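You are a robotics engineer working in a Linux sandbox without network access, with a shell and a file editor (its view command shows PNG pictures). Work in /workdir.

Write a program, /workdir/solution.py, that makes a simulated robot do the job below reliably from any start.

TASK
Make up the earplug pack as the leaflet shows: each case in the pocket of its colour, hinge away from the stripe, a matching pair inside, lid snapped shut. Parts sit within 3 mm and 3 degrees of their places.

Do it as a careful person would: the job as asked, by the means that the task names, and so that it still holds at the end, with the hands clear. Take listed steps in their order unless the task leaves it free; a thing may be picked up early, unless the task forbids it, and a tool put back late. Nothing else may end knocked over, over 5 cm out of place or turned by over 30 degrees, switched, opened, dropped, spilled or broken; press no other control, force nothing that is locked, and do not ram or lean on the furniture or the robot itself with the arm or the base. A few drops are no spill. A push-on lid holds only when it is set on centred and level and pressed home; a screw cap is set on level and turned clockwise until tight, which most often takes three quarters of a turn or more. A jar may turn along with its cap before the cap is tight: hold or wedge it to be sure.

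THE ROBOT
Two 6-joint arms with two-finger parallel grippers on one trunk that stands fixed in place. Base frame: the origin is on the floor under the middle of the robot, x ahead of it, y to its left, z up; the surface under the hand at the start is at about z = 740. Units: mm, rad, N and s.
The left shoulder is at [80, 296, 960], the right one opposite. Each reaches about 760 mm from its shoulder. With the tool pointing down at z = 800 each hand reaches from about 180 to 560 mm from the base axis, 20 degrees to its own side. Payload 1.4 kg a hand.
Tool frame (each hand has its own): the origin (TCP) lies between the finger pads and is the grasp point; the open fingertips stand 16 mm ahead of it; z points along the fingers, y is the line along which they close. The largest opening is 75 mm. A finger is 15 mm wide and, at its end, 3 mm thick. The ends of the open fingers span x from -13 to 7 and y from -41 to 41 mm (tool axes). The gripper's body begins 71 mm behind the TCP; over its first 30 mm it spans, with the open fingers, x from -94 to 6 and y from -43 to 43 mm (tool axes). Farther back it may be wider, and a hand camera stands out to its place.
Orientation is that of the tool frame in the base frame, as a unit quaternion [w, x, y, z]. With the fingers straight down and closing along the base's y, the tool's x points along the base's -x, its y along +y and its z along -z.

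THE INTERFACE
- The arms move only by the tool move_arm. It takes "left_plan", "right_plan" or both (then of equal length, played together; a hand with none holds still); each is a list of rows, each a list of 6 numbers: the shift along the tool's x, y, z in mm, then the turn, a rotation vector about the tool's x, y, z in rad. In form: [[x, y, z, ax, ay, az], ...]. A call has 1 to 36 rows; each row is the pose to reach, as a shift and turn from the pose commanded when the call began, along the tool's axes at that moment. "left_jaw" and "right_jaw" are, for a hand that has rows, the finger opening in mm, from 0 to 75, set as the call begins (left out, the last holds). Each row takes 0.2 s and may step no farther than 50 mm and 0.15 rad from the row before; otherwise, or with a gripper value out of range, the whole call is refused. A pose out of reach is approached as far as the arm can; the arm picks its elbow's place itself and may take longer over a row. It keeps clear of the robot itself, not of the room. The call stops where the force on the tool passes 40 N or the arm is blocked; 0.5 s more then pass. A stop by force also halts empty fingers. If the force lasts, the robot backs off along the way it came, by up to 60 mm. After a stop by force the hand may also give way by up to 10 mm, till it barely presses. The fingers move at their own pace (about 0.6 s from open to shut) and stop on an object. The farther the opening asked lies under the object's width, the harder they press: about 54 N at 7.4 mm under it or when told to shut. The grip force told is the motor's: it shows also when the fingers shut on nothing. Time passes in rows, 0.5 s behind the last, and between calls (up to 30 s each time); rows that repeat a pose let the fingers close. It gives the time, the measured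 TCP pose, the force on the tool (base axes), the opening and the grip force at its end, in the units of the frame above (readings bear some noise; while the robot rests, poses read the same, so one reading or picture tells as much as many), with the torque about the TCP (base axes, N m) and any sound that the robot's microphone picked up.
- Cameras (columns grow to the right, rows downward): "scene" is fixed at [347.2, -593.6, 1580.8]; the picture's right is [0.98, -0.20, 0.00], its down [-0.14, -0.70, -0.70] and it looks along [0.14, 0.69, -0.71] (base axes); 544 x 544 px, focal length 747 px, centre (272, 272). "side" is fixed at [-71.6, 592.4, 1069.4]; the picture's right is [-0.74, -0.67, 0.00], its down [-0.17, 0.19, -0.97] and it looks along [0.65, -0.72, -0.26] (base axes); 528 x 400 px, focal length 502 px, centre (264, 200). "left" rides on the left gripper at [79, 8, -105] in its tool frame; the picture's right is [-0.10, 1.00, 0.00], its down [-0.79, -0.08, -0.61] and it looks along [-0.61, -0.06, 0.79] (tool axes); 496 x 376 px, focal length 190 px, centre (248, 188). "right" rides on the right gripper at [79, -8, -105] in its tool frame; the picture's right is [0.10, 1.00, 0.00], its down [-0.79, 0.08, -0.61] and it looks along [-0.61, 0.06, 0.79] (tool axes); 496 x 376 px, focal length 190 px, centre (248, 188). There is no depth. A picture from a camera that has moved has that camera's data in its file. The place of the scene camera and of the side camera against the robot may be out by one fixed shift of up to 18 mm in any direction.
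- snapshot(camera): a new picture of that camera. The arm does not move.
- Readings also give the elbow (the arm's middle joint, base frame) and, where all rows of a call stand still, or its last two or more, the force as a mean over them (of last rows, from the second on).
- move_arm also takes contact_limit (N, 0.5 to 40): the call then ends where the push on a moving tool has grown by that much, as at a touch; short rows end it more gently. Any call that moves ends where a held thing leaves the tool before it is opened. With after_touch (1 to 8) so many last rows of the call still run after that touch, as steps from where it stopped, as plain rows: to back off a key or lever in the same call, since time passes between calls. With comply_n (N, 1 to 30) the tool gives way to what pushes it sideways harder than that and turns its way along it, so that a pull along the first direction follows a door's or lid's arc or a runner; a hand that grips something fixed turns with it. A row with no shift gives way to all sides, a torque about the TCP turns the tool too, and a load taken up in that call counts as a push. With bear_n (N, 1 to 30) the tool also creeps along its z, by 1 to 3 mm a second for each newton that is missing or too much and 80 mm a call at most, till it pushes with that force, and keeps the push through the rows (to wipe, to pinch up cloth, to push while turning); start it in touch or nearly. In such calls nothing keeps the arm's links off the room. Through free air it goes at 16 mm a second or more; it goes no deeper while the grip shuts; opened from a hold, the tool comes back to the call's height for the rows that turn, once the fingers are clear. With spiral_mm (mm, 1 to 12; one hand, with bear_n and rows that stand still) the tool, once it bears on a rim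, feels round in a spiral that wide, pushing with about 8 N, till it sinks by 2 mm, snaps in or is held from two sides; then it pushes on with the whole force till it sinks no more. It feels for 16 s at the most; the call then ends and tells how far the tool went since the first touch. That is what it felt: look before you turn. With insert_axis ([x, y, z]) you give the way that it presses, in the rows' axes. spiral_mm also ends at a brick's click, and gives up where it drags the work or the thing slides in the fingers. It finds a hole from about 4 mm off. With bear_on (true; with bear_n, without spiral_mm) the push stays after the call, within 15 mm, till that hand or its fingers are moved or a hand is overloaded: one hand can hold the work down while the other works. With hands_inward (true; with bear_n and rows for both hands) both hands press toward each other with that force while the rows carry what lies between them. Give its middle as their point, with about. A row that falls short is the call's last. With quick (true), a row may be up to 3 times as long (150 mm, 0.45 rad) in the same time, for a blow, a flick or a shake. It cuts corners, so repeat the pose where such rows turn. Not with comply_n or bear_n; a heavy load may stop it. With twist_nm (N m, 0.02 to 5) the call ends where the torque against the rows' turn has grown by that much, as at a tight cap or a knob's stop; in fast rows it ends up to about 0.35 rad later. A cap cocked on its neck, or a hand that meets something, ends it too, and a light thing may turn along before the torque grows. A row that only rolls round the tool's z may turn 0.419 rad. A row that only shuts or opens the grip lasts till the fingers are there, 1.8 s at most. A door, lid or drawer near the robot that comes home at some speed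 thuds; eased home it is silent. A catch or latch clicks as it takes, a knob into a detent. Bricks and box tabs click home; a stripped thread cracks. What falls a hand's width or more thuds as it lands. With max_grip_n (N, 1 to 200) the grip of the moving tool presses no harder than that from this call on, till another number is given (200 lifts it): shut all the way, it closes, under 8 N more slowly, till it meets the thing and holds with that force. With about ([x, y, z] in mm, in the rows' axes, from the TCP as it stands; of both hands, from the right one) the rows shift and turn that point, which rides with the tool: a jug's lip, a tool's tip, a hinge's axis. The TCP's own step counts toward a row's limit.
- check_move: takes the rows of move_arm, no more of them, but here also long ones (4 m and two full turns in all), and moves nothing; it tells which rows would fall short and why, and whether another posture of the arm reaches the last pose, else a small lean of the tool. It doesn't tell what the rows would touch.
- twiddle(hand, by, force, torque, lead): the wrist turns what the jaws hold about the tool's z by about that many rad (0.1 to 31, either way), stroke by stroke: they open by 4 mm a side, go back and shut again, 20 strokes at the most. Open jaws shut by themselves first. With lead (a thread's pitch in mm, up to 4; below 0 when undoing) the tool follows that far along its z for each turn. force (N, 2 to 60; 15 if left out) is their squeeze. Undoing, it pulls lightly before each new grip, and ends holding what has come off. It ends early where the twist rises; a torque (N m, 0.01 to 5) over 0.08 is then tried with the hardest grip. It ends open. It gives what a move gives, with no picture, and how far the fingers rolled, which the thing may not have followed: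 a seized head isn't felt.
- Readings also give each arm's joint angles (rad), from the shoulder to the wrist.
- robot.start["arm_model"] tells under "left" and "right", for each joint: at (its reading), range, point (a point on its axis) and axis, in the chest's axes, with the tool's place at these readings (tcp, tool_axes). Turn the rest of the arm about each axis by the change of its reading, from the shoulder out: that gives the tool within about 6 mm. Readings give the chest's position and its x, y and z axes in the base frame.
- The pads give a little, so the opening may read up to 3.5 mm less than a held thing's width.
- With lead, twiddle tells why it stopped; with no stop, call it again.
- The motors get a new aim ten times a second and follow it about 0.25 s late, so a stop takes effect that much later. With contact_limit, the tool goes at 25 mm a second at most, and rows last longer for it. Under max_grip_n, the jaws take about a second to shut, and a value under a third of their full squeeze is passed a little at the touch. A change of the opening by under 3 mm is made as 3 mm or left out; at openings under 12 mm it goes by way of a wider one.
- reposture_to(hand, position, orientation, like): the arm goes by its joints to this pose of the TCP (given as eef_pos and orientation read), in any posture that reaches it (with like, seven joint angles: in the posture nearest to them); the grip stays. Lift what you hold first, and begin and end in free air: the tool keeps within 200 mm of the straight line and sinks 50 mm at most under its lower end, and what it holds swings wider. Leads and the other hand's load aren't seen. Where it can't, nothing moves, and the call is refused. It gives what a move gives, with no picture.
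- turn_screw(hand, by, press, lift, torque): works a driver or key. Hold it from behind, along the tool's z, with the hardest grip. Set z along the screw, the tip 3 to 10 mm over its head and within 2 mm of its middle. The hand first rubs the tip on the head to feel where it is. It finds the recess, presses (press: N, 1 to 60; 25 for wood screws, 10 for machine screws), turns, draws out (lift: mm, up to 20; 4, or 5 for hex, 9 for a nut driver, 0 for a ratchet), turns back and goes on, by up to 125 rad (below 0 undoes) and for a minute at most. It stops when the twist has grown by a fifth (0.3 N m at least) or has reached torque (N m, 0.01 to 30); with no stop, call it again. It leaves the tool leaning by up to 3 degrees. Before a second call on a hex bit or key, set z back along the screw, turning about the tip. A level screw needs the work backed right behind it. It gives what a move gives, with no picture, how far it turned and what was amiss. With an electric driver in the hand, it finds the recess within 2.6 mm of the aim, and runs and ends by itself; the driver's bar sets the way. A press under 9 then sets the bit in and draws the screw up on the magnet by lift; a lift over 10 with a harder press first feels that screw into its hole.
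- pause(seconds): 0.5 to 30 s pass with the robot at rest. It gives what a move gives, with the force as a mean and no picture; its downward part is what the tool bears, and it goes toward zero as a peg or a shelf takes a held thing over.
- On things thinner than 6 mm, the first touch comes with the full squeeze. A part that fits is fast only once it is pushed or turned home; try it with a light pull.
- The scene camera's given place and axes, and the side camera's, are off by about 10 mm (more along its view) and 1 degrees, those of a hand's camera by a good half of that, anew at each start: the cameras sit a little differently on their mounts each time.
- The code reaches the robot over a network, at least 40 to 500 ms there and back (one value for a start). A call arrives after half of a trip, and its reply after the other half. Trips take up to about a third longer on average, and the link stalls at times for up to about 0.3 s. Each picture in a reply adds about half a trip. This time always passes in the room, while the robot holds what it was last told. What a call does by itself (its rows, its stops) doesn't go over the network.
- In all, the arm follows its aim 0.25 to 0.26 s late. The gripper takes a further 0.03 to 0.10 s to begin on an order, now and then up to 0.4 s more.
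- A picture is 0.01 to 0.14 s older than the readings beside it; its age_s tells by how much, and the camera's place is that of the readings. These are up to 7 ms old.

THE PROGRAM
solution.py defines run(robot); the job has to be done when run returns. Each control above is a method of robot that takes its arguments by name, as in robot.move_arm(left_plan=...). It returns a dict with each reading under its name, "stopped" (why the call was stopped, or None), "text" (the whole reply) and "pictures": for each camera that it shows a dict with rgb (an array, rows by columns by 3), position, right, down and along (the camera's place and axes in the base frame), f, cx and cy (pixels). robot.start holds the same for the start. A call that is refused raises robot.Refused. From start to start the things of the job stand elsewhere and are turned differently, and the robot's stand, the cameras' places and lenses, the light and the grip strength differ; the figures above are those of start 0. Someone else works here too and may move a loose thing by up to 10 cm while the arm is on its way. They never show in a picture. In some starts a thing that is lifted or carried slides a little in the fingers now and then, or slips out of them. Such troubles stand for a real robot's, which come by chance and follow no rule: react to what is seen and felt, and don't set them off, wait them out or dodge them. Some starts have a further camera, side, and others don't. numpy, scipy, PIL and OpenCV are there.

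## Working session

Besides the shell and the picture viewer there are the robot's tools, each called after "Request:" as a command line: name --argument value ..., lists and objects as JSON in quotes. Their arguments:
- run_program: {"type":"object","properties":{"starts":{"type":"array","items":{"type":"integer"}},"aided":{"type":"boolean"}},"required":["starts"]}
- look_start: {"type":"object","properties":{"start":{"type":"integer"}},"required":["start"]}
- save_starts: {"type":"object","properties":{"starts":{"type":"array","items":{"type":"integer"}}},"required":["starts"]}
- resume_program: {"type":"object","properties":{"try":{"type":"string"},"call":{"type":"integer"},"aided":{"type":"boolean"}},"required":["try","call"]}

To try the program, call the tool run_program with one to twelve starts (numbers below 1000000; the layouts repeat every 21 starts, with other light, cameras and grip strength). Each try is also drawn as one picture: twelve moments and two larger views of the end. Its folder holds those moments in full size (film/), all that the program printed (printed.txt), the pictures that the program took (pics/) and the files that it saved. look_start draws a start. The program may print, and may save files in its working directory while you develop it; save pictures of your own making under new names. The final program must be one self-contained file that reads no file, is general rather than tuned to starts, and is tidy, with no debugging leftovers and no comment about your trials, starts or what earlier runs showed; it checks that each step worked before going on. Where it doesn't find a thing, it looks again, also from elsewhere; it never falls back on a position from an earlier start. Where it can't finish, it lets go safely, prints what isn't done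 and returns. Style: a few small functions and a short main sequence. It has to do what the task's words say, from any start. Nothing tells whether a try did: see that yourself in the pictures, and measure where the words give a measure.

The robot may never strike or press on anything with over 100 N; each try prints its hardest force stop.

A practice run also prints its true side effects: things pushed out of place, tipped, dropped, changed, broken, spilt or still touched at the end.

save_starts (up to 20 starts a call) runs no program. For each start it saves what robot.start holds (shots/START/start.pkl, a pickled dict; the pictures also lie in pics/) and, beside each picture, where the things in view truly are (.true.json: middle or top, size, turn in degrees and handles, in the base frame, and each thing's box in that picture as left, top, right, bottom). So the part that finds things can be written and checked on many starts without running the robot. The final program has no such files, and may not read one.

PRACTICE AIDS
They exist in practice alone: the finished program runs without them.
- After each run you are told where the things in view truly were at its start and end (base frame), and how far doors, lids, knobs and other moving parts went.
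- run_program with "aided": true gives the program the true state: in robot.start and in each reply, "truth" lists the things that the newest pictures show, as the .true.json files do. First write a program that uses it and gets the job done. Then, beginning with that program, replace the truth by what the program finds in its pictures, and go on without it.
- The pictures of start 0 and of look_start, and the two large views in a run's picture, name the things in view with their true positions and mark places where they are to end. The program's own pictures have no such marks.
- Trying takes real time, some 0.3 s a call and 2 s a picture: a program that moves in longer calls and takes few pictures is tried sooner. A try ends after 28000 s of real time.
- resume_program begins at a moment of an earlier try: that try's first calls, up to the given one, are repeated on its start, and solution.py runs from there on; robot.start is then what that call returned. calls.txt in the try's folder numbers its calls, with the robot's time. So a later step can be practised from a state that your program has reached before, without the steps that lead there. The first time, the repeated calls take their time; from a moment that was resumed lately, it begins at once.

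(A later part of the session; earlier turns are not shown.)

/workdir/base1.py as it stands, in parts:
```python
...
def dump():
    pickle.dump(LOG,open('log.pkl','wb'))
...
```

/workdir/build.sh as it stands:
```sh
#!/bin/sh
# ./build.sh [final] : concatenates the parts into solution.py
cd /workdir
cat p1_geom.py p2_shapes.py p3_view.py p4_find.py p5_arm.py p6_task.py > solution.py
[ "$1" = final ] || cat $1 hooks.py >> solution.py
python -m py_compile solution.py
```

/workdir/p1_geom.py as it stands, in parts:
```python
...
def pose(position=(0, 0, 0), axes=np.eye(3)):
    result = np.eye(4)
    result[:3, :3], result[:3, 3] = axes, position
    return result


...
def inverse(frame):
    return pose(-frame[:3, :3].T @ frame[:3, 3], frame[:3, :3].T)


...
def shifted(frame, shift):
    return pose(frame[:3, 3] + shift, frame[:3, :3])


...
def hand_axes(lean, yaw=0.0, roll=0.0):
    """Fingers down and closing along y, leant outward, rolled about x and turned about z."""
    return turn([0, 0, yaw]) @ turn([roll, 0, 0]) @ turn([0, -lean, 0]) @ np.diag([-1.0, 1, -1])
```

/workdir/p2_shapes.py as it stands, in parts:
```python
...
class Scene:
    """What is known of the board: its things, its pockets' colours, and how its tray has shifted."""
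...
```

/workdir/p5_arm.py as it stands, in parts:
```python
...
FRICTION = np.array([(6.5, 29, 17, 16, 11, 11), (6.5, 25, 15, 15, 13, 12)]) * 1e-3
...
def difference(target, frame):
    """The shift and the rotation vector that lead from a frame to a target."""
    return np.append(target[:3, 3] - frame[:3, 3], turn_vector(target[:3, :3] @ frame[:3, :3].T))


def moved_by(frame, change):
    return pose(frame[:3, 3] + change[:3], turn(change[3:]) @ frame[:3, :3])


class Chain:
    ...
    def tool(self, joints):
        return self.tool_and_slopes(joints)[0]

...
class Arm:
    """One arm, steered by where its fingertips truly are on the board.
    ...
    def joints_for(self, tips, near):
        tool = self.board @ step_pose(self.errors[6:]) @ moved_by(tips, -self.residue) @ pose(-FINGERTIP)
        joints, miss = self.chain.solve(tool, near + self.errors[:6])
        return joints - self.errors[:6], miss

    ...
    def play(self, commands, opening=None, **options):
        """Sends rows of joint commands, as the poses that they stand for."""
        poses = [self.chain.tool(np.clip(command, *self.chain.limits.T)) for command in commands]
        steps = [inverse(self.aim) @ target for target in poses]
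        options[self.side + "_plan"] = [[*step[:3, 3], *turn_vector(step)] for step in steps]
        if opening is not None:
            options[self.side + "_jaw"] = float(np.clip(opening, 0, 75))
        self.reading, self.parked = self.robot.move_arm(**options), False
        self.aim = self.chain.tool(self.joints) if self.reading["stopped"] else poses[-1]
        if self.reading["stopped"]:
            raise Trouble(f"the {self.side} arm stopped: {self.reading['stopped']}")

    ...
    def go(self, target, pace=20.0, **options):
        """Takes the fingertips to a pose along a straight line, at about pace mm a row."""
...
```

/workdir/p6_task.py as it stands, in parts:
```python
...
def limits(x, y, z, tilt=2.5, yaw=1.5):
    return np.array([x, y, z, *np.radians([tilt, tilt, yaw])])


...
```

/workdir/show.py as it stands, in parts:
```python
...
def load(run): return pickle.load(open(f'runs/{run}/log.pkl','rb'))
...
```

View /workdir/v/a.png

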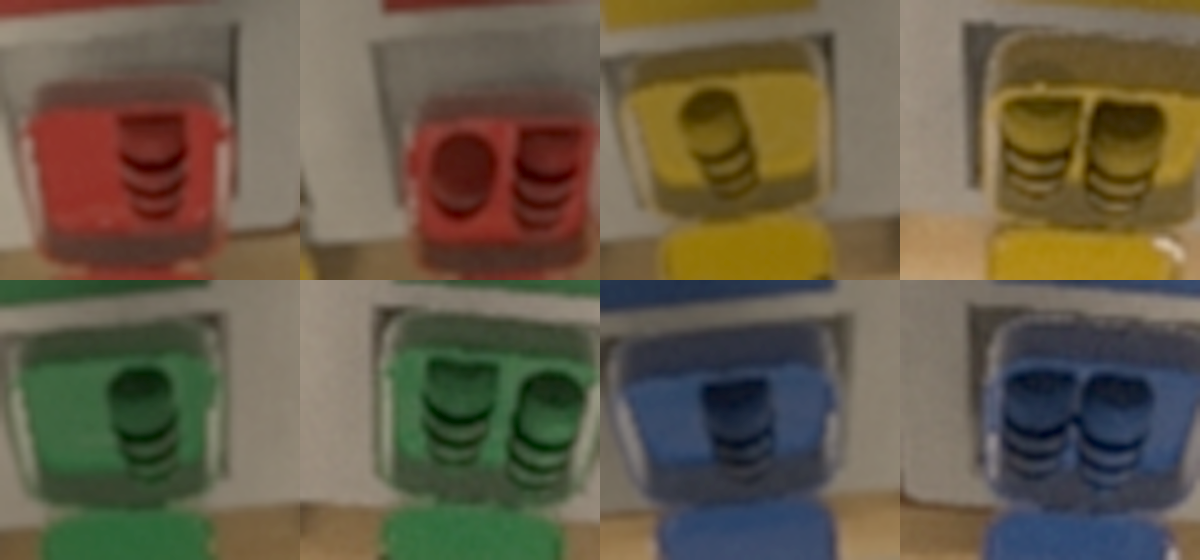

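```bash
cd /workdir && cat > e8.py <<'E'

def run(robot):
    scene = Scene(); out = []; rng = np.random.default_rng(1)
    arm = Arm(robot, "right", scene)
    for elbow, p in ((0, (548, 30, 830)), (1, (545, -60, 830))):
        arm.go(pose(p, hand_axes(np.radians(35 if elbow == 0 else 30))))
        base = arm.joints
        for js in ((1,), (2,), (3,), (1, 2, 3)):
            use = np.isin(np.arange(6), js)
            for variant in range(4):
                for rep in range(9):
                    q0 = arm.joints
                    goal = np.where(use, base + rng.uniform(-0.006, 0.006, 6), q0)
                    A = (0.015, 0.03, 0.03, 0.03)[variant]
                    up, down = goal - use * (A + FRICTION[0]), goal + use * FRICTION[1]
                    mid = goal + use * (FRICTION[1] - A)
                    rows = [[up, up, down, down, down, goal], [up, up, down, down, down, goal], [up, up, mid, (mid + down) / 2, down, down, down, goal], [up, up, down, down, goal, goal]][variant]
                    arm.play(rows)
                    out.append((elbow, js, variant, q0, goal, arm.joints))
    pickle.dump(out, open("out.pkl", "wb"))
E
./build.sh e8.py; cat > t14.py <<'E'
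from dev import *
np.set_printoptions(precision=1)
for f in sorted(glob.glob(f'runs/{sys.argv[1]}*/out.pkl')):
  O=pickle.load(open(f,'rb'));print(f)
  for js in dict.fromkeys(o[1] for o in O):
    for v in range(4):
        s=''
        for e in(0,1):
            E=np.array([(o[5]-o[4])[1:4]*1e3 for o in O if o[:3]==(e,js,v)][1:])
            if len(E): s+=f'{str(E.mean(0)):20s}±{str(E.std(0)):16s}| '
        print(f'{str(js):10s}',v,s)
E
```

```text
(no output)
```

Request:
run_program --starts '[5]' --aided true

```text
start 5: the program ran to its end; ended at 249 s after 110 calls; force stops 0; side effects: none; picture: runs/013_start5/film.png
truly, at the start (base frame, mm): tinted case middle [535.0, 195.0, 756.0], turned -90.0 degrees; silicone plug middle [438.0, -78.0, 766.0], turned -90.0 degrees; silicone plug middle [438.0, 186.0, 766.0], turned -90.0 degrees; tinted case middle [535.0, -205.0, 756.0], turned -90.0 degrees; silicone plug middle [438.0, 90.0, 766.0], turned -90.0 degrees; silicone plug middle [438.0, -174.0, 766.0], turned -90.0 degrees; tinted case middle [535.0, 265.0, 756.0], turned -90.0 degrees; silicone plug middle [438.0, 138.0, 766.0], turned -90.0 degrees; silicone plug middle [438.0, -30.0, 766.0], turned -90.0 degrees; tinted case middle [535.0, -135.0, 756.0], turned -90.0 degrees; silicone plug middle [438.0, -126.0, 766.0], turned -90.0 degrees; silicone plug middle [438.0, 234.0, 766.0], turned -90.0 degrees; earplug board middle [510.0, 30.0, 751.0], turned -90.0 degrees; blue case lid middle [571.0, -135.0, 767.0], turned to 146.3 degrees (shut 0.0, open 170.0); pack tray middle [540.0, 30.0, 755.0], turned -90.0 degrees; yellow case lid middle [571.0, -205.0, 767.0], turned to 146.3 degrees (shut 0.0, open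 170.0)
truly, at the end (base frame, mm): tinted case middle [535.0, 195.0, 756.0], turned -90.0 degrees; silicone plug middle [438.0, -78.0, 766.0], turned -90.0 degrees; silicone plug middle [438.0, 186.0, 766.0], turned -90.0 degrees; tinted case middle [535.0, -205.0, 756.0], turned -90.0 degrees; silicone plug middle [438.0, 90.0, 766.0], turned -90.0 degrees; silicone plug middle [438.0, -174.0, 766.0], turned -90.0 degrees; tinted case middle [535.0, 265.0, 756.0], turned -90.0 degrees; silicone plug middle [438.0, 138.0, 766.0], turned -90.0 degrees; silicone plug middle [438.0, -30.0, 766.0], turned -90.0 degrees; tinted case middle [535.0, -135.0, 756.0], turned -90.0 degrees; silicone plug middle [438.0, -126.0, 766.0], turned -90.0 degrees; silicone plug middle [438.0, 234.0, 766.0], turned -90.0 degrees; earplug board middle [510.0, 30.0, 751.0], turned -90.0 degrees; pack tray middle [540.0, 30.0, 755.0], turned -90.0 degrees; blue case lid middle [571.0, -135.0, 767.0], turned to 146.3 degrees (shut 0.0, open 170.0); red case lid middle [571.0, 195.0, 767.0], turned to 146.3 degrees (shut 0.0, open 170.0)
truly, parts that move: blue case lid turns from 0 (shut) to 170 (open) degrees: 146.3 at the start, 146.3 to 146.3 on the way, 146.3 at the end; yellow case lid turns from 0 (shut) to 170 (open) degrees: 146.3 at the start, 146.3 to 146.3 on the way, 146.3 at the end; red case lid turns from 0 (shut) to 170 (open) degrees: 146.3 at the start, 146.3 to 146.3 on the way, 146.3 at the end
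in run
    arm.play(rows)
    ~~~~~~~~^^^^^^
  File "solution.py", line 897, in play
    try: _play(self, commands, opening, **o)
         ~~~~~^^^^^^^^^^^^^^^^^^^^^^^^^^^^^^
  File "solution.py", line 643, in play
    self.reading, self.parked = self.robot.move_arm(**options), False
                                ~~~~~~~~~~~~~~~~~~~^^^^^^^^^^^
           ~~~~~~~~~~~~^^
Refused: row 1 steps farther than a row can; nothing moved
```

```bash
cd /workdir && python t14.py 013
```

```text
(no output)
```

```bash
cd /workdir && python - <<'E'
s=open('p5_arm.py').read()
old=s[s.index('        poses = [self.chain.tool(np.clip'):s.index('        steps = [inverse(self.aim) @ target')]
new='''        poses = [self.aim]
        for command in commands:
            last, target = poses[-1], self.chain.tool(np.clip(command, *self.chain.limits.T))
            change = difference(target, last)
            count = int(max(np.linalg.norm(change[:3]) / 48, np.linalg.norm(change[3:]) / 0.145)) + 1
            poses += [moved_by(last, change * (k + 1) / count) for k in range(count)]
        poses = poses[1:]
'''
open('p5_arm.py','w').write(s.replace(old,new))
s=open('e8.py').read().replace('A = (0.015, 0.03, 0.03, 0.03)[variant]','A = (0.015, 0.03, 0.03, 0.03)[variant] * (1 if len(js) == 1 else 0.6)')
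open('e8.py','w').write(s)
E
./build.sh e8.py
```

```text
(no output)
```

Request:
run_program --starts '[5]' --aided true

```text
start 5: the program ran to its end; ended at 678 s after 290 calls; force stops 0; side effects: none; picture: runs/014_start5/film.png
truly, at the start (base frame, mm): tinted case middle [535.0, 195.0, 756.0], turned -90.0 degrees; silicone plug middle [438.0, -78.0, 766.0], turned -90.0 degrees; silicone plug middle [438.0, 186.0, 766.0], turned -90.0 degrees; tinted case middle [535.0, -205.0, 756.0], turned -90.0 degrees; silicone plug middle [438.0, 90.0, 766.0], turned -90.0 degrees; silicone plug middle [438.0, -174.0, 766.0], turned -90.0 degrees; tinted case middle [535.0, 265.0, 756.0], turned -90.0 degrees; silicone plug middle [438.0, 138.0, 766.0], turned -90.0 degrees; silicone plug middle [438.0, -30.0, 766.0], turned -90.0 degrees; tinted case middle [535.0, -135.0, 756.0], turned -90.0 degrees; silicone plug middle [438.0, -126.0, 766.0], turned -90.0 degrees; silicone plug middle [438.0, 234.0, 766.0], turned -90.0 degrees; earplug board middle [510.0, 30.0, 751.0], turned -90.0 degrees; blue case lid middle [571.0, -135.0, 767.0], turned to 146.3 degrees (shut 0.0, open 170.0); pack tray middle [540.0, 30.0, 755.0], turned -90.0 degrees; yellow case lid middle [571.0, -205.0, 767.0], turned to 146.3 degrees (shut 0.0, open 170.0)
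truly, at the end (base frame, mm): tinted case middle [535.0, 195.0, 756.0], turned -90.0 degrees; silicone plug middle [438.0, -78.0, 766.0], turned -90.0 degrees; silicone plug middle [438.0, 186.0, 766.0], turned -90.0 degrees; tinted case middle [535.0, -205.0, 756.0], turned -90.0 degrees; silicone plug middle [438.0, 90.0, 766.0], turned -90.0 degrees; silicone plug middle [438.0, -174.0, 766.0], turned -90.0 degrees; tinted case middle [535.0, 265.0, 756.0], turned -90.0 degrees; silicone plug middle [438.0, 138.0, 766.0], turned -90.0 degrees; silicone plug middle [438.0, -30.0, 766.0], turned -90.0 degrees; tinted case middle [535.0, -135.0, 756.0], turned -90.0 degrees; silicone plug middle [438.0, -126.0, 766.0], turned -90.0 degrees; silicone plug middle [438.0, 234.0, 766.0], turned -90.0 degrees; blue case lid middle [571.0, -135.0, 767.0], turned to 146.3 degrees (shut 0.0, open 170.0); pack tray middle [540.0, 30.0, 755.0], turned -90.0 degrees; earplug board middle [510.0, 30.0, 751.0], turned -90.0 degrees; yellow case lid middle [571.0, -205.0, 767.0], turned to 146.3 degrees (shut 0.0, open 170.0)
truly, parts that move: blue case lid turns from 0 (shut) to 170 (open) degrees: 146.3 at the start, 146.3 to 146.3 on the way, 146.3 at the end; yellow case lid turns from 0 (shut) to 170 (open) degrees: 146.3 at the start, 146.3 to 146.3 on the way, 146.3 at the end; red case lid turns from 0 (shut) to 170 (open) degrees: 146.3 at the start, 146.3 to 146.3 on the way, 146.3 at the end
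```

```bash
cd /workdir && python t14.py 014
```

```text
runs/014_start5/out.pkl
(1,)       0 [ 0.6 -2.9  1.8]    ±[4.1 6.  3.7]   | [ 6.1 -7.2  4. ]    ±[4.9 6.5 4.1]   | 
(1,)       1 [ 2.2 -3.6  4. ]    ±[6.8 7.9 5.4]   | [ 11.4 -17.9   8. ] ±[13.8 14.3  6.5]| 
(1,)       2 [ 2.2 -3.   3.5]    ±[ 8.5 10.3  5. ]| [ 0.7 -4.1  2.8]    ±[5.8 8.3 2.9]   | 
(1,)       3 [ 3.2 -1.4  2.6]    ±[12.9 19.3  7.8]| [-1.8 -1.9  0.6]    ±[8.8 6.4 2.3]   | 
(2,)       0 [ 0.  -9.8  5.5]    ±[0.  7.9 3.5]   | [0.  2.8 0.9]       ±[0.  7.9 2.5]   | 
(2,)       1 [0.3 5.2 0.8]       ±[0.7 6.  2. ]   | [ 0.   6.5 -0.3]    ±[0.  7.  1.9]   | 
(2,)       2 [0.  6.6 0.9]       ±[0.  3.5 1.2]   | [0.  6.4 0.5]       ±[0.  1.9 1.3]   | 
(2,)       3 [0.  2.1 0.9]       ±[ 0.  14.6  3.1]| [ 0.  -1.9  3.9]    ±[0.  7.7 2.7]   | 
(3,)       0 [0.  0.  4.6]       ±[0.  4.4 6.6]   | [-0.3  0.   4.3]    ±[0.7 1.  5.4]   | 
(3,)       1 [ 0.  -3.9  4.9]    ±[1.  7.8 6.1]   | [ 0.   3.3 -3.7]    ±[0.  6.2 5.9]   | 
(3,)       2 [ 0.3 -9.1  9.4]    ±[1.2 6.7 6.3]   | [0.  0.3 4.4]       ±[0.  1.1 3.9]   | 
(3,)       3 [ 0.  -1.8 -3.4]    ±[0.7 5.6 5.1]   | [-0.1  0.9 -0.1]    ±[0.8 1.7 4.7]   | 
(1, 2, 3)  0 [ 4.3 -4.4  7. ]    ±[ 7.5 17.6  8.8]| [2.4 3.4 3.7]       ±[3.5 9.3 7.2]   | 
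(1, 2, 3)  1 [-0.3 -4.3 10.5]    ±[ 7.5 14.   9.1]| [-6.9 14.6  1.2]    ±[6.7 7.3 4.9]   | 
(1, 2, 3)  2 [ 5.4 -1.6  9.8]    ±[ 9.6 17.5 10. ]| [-2.8  5.1  7.4]    ±[4.1 8.9 4.9]   | 
(1, 2, 3)  3 [ 4.9 -6.1  7. ]    ±[10.7 14.1  9.8]| [-5.1  1.8  7. ]    ±[4.5 5.8 6.7]   | 
```

```bash
cd /workdir && cat > e9.py <<'E'

def run(robot):
    scene = Scene(); out = []; rng = np.random.default_rng(1)
    arm = Arm(robot, "right", scene)
    def move(step, variant):
        q0 = arm.joints; lead = np.sign(step) * np.where(step > 0, FRICTION[1], FRICTION[0])
        f = lambda a, b: q0 + a * lead + b * step
        rows = [[f(.8, 0), f(1, .5), f(1, 1), f(1, 1), f(1, 1), f(0, 1)],
                [f(.4, 0), f(.8, 0), f(1, .2), f(1, .4), f(1, .6), f(1, .8), f(1, 1), f(1, 1), f(1, 1), f(.5, 1), f(0, 1)],
                [f(.4, .2), f(.8, .5), f(1, 1), f(.5, 1), f(0, 1)]][variant]
        arm.play(rows); return q0, q0 + step, arm.joints
    for elbow, p in ((0, (548, 30, 830)), (1, (545, -60, 830))):
        home = pose(p, hand_axes(np.radians(35 if elbow == 0 else 30)))
        for variant in range(3):
            for rep in range(9):
                arm.go(shifted(home, [0, 0, 25])); arm.go(home, pace=8)
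                out.append((elbow, "go", variant, arm.joints, arm.joints_for(home, arm.joints)[0], arm.joints))
                for name, j in (("J3", 2), ("J4", 3))[::1 if rep % 2 else -1]:
                    out.append((elbow, name, variant, *move(np.eye(6)[j] * rng.choice([-1, 1]) * rng.uniform(0.004, 0.009), variant)))
                out.append((elbow, "J2", variant, *move(np.eye(6)[1] * 0.025, variant)))
    pickle.dump(out, open("out.pkl", "wb"))
E
./build.sh e9.py; cat > t14.py <<'E'
from dev import *
np.set_printoptions(precision=1)
for f in sorted(glob.glob(f'runs/{sys.argv[1]}*/out.pkl')):
  O=pickle.load(open(f,'rb'));print(f)
  for js in dict.fromkeys(o[1] for o in O):
    for v in range(3):
        s=''
        for e in(0,1):
            E=np.array([(o[5]-o[4])[1:4]*1e3*(np.sign((o[4]-o[3]).sum()) if js!='go' else 1) for o in O if o[:3]==(e,js,v)])
            if len(E): s+=f'{str(E.mean(0)):20s}±{str(E.std(0)):16s}| '
        print(f'{str(js):4s}',v,s)
E
```

```text
(no output)
```

Request:
run_program --starts '[5]' --aided true

```text
start 5: the program ran to its end; ended at 657 s after 270 calls; force stops 0; side effects: none; picture: runs/015_start5/film.png
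truly, at the start (base frame, mm): tinted case middle [535.0, 195.0, 756.0], turned -90.0 degrees; silicone plug middle [438.0, -78.0, 766.0], turned -90.0 degrees; silicone plug middle [438.0, 186.0, 766.0], turned -90.0 degrees; tinted case middle [535.0, -205.0, 756.0], turned -90.0 degrees; silicone plug middle [438.0, 90.0, 766.0], turned -90.0 degrees; silicone plug middle [438.0, -174.0, 766.0], turned -90.0 degrees; tinted case middle [535.0, 265.0, 756.0], turned -90.0 degrees; silicone plug middle [438.0, 138.0, 766.0], turned -90.0 degrees; silicone plug middle [438.0, -30.0, 766.0], turned -90.0 degrees; tinted case middle [535.0, -135.0, 756.0], turned -90.0 degrees; silicone plug middle [438.0, -126.0, 766.0], turned -90.0 degrees; silicone plug middle [438.0, 234.0, 766.0], turned -90.0 degrees; earplug board middle [510.0, 30.0, 751.0], turned -90.0 degrees; blue case lid middle [571.0, -135.0, 767.0], turned to 146.3 degrees (shut 0.0, open 170.0); pack tray middle [540.0, 30.0, 755.0], turned -90.0 degrees; yellow case lid middle [571.0, -205.0, 767.0], turned to 146.3 degrees (shut 0.0, open 170.0)
truly, at the end (base frame, mm): tinted case middle [535.0, 195.0, 756.0], turned -90.0 degrees; silicone plug middle [438.0, -78.0, 766.0], turned -90.0 degrees; silicone plug middle [438.0, 186.0, 766.0], turned -90.0 degrees; tinted case middle [535.0, -205.0, 756.0], turned -90.0 degrees; silicone plug middle [438.0, 90.0, 766.0], turned -90.0 degrees; silicone plug middle [438.0, -174.0, 766.0], turned -90.0 degrees; tinted case middle [535.0, 265.0, 756.0], turned -90.0 degrees; silicone plug middle [438.0, 138.0, 766.0], turned -90.0 degrees; silicone plug middle [438.0, -30.0, 766.0], turned -90.0 degrees; tinted case middle [535.0, -135.0, 756.0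], turned -90.0 degrees; silicone plug middle [438.0, -126.0, 766.0], turned -90.0 degrees; silicone plug middle [438.0, 234.0, 766.0], turned -90.0 degrees; blue case lid middle [571.0, -135.0, 767.0], turned to 146.3 degrees (shut 0.0, open 170.0); pack tray middle [540.0, 30.0, 755.0], turned -90.0 degrees; earplug board middle [510.0, 30.0, 751.0], turned -90.0 degrees; yellow case lid middle [571.0, -205.0, 767.0], turned to 146.3 degrees (shut 0.0, open 170.0)
truly, parts that move: blue case lid turns from 0 (shut) to 170 (open) degrees: 146.3 at the start, 146.3 to 146.3 on the way, 146.3 at the end; yellow case lid turns from 0 (shut) to 170 (open) degrees: 146.3 at the start, 146.3 to 146.3 on the way, 146.3 at the end; red case lid turns from 0 (shut) to 170 (open) degrees: 146.3 at the start, 146.3 to 146.3 on the way, 146.3 at the end
```

```bash
cd /workdir && python t14.py 015
```

```text
runs/015_start5/out.pkl
go   0 [1.5 1.6 0.9]       ±[5.5 7.8 5.1]   | [-0.  -1.8 -0.2]    ±[3.2 7.4 6.3]   | 
go   1 [ 1.9 -3.   1.9]    ±[ 8.2 10.1  9.2]| [ 1.3 -2.5  0.9]    ±[5.1 8.  7. ]   | 
go   2 [ 2.8 -5.9  3.3]    ±[ 5.1 13.5  9.8]| [-0.  -2.8 -0.9]    ±[ 6.9 10.1  7. ]| 
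J4   0 [ 0.2  0.6 -1.4]    ±[0.6 1.6 4.9]   | [0.  0.4 4.4]       ±[0.  3.9 8.1]   | 
J4   1 [0.6 0.1 4. ]       ±[ 0.8  6.1 10.1]| [-0.3  5.4 -4.3]    ±[0.7 3.6 4.4]   | 
J4   2 [ 0.2 -1.8  4. ]    ±[0.6 6.7 8. ]   | [-0.1  0.9  0.5]    ±[0.3 3.8 4.4]   | 
J3   0 [-0.2  6.7 -0.8]    ±[0.6 4.4 1.8]   | [0.2 5.8 0.3]       ±[ 0.6 10.3  3.1]| 
J3   1 [-0.4  7.7 -2.8]    ±[ 0.8 10.4  5. ]| [-0.2  5.8  0.2]    ±[ 0.6 11.1  3.3]| 
J3   2 [-0.4 -2.1  2.1]    ±[ 1.  11.   5.3]| [ 0.2 -0.9  1.9]    ±[0.6 8.6 3.1]   | 
J2   0 [ 0.8 -4.9  3.3]    ±[5.5 5.4 2.5]   | [ 8.3 -3.6  3.3]    ±[3.3 4.  2.7]   | 
J2   1 [ 3.  -1.9  2.6]    ±[4.  4.3 2.9]   | [ 3.4 -5.7  4. ]    ±[4.3 4.3 2.4]   | 
J2   2 [-2.  -4.4  3.3]    ±[4.7 5.5 2.9]   | [ 5.2 -4.   2.7]    ±[2.1 2.3 1.7]   | 
```

```bash
cd /workdir; cut -c1-200 runs/010_start0/log.txt | grep -v spot | head -30; grep -B3 "w1[0-8]\.[0-9] F" runs/010_start[45]/log.txt | grep -A1 -B2 "dq\[0 0 0 0 0 0\]" | grep "6r" | cut -c14-120 | grep "(-7" 
```

```text
SURVEY left
   1 l 15r (480.3,131.2,901.0|r0.1 p9.9 y0.1) dq[ 163  650 -773  -38   53  166] miss[ 3 -3  9 -9  0  0] w45.1 F[ 4 -1  1] 
   3 l 3r (480.3,131.3,900.5|r0.1 p9.9 y0.0) dq[0 0 0 0 0 0] miss[ 0  0 -2  2  0  2] w74.9 F[-1  0 -1] 
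   4 look (-30.6,58.0,146.7|r3.2 p7.8 y0.5) jump[ 10.3 -15.6  -2.8] sh 0.92 chi 1.8 tray[0. 0.]
   5 l 9r (-10.1,140.1,119.0|r0.1 p12.1 y0.2) dq[-197 -123  315 -293  -65 -201] miss[ 0  1 -6  5 -2 -4] w74.9 F[-3  0  0] 
   6 look (-9.6,139.3,118.5|r-0.1 p12.0 y0.3) jump[ 0.5 -0.8 -0.5] sh 0.89 chi 1.1 tray[-0.  0.]
PARK left
   7 l 13r (-170.1,279.0,181.2|r0.1 p10.6 y-3.0) dq[-381 -632  609   60  -79 -431] miss[-1 10 -2  3  1 -1] w74.9 F[-2  0  0] 
SURVEY right
   8 r 23r (479.0,-130.1,899.3|r-0.0 p9.5 y-0.3) dq[ 825  667 -606 -222   56  809] miss[  1  -6   7 -10   2  -4] w45.1 F[1 0 0] 
  10 r 3r (479.5,-130.9,899.1|r-0.1 p9.5 y-0.4) dq[0 0 0 0 0 0] miss[ 2 -2  3 -2  0  0] w74.9 F[-4 -1 -1] 
  11 look (-31.8,-204.7,150.2|r-0.1 p14.0 y2.3) jump[-11.8  -2.5   2.1] sh 0.92 chi 1.7 tray[ 0.  -0.1]
TROUBLE in survey the right arm can't reach there
Traceback (most recent call last):
  File "solution.py", line 940, in run
    try: _run(robot)
         ~~~~^^^^^^^
  File "solution.py", line 854, in run
    survey(arm)
    ~~~~~~^^^^^
  File "solution.py", line 923, in g
    try: return f(*a, **k)
                ~^^^^^^^^^
  File "solution.py", line 773, in survey
    arm.go(pose((-10, 140 * arm.sign, 120), hand_axes(np.radians(12))))
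    ~~~~~~^^^^^^^^^^^^^^^^^^^^^^^^^^^^^^^^^^^^^^^^^^^^^^^^^^^^^^^^^^^^^
  File "solution.py", line 668, in go
    raise Trouble(f"the {self.side} arm can't reach there")
<run_path>.Trouble: the right arm can't reach there

t4/log.txt: 148 l 6r (-76.8,155.9,12.8|r-0.5 p25.1 y0.7) dq[0 0 0 0 0 0] miss[ 0  0  1  0  0 -1] w10.5 F[-2
t4/log.txt: 167 r 6r (-76.4,-108.0,11.9|r-0.4 p25.0 y0.2) dq[0 0 0 0 0 0] miss[0 0 0 0 0 0] w18.7 F[ 0  0 -
t5/log.txt: 117 l 6r (-74.6,155.4,12.8|r0.3 p24.8 y1.0) dq[0 0 0 0 0 0] miss[ 0 -2  2  0  0  0] w10.8 F[-2 
t5/log.txt: 144 l 6r (-76.4,-106.3,12.2|r0.2 p24.7 y-0.1) dq[0 0 0 0 0 0] miss[ 2  0  0 -2  0  0] w10.6 F[-
t5/log.txt: 203 r 6r (-76.3,-203.8,12.2|r-0.4 p35.2 y-0.4) dq[0 0 0 0 0 0] miss[0 0 0 0 2 0] w10.4 F[0 1 0]
t5/log.txt: 229 l 6r (-76.9,106.5,13.0|r-0.2 p24.9 y0.3) dq[0 0 0 0 0 0] miss[-2  0  0  0  0 -2] w10.6 F[0 
t5/log.txt: 286 l 6r (-74.5,200.7,12.5|r0.5 p35.4 y0.9) dq[0 0 0 0 0 0] miss[-2  0  0  1 10 -2] w11.0 F[-2 
```

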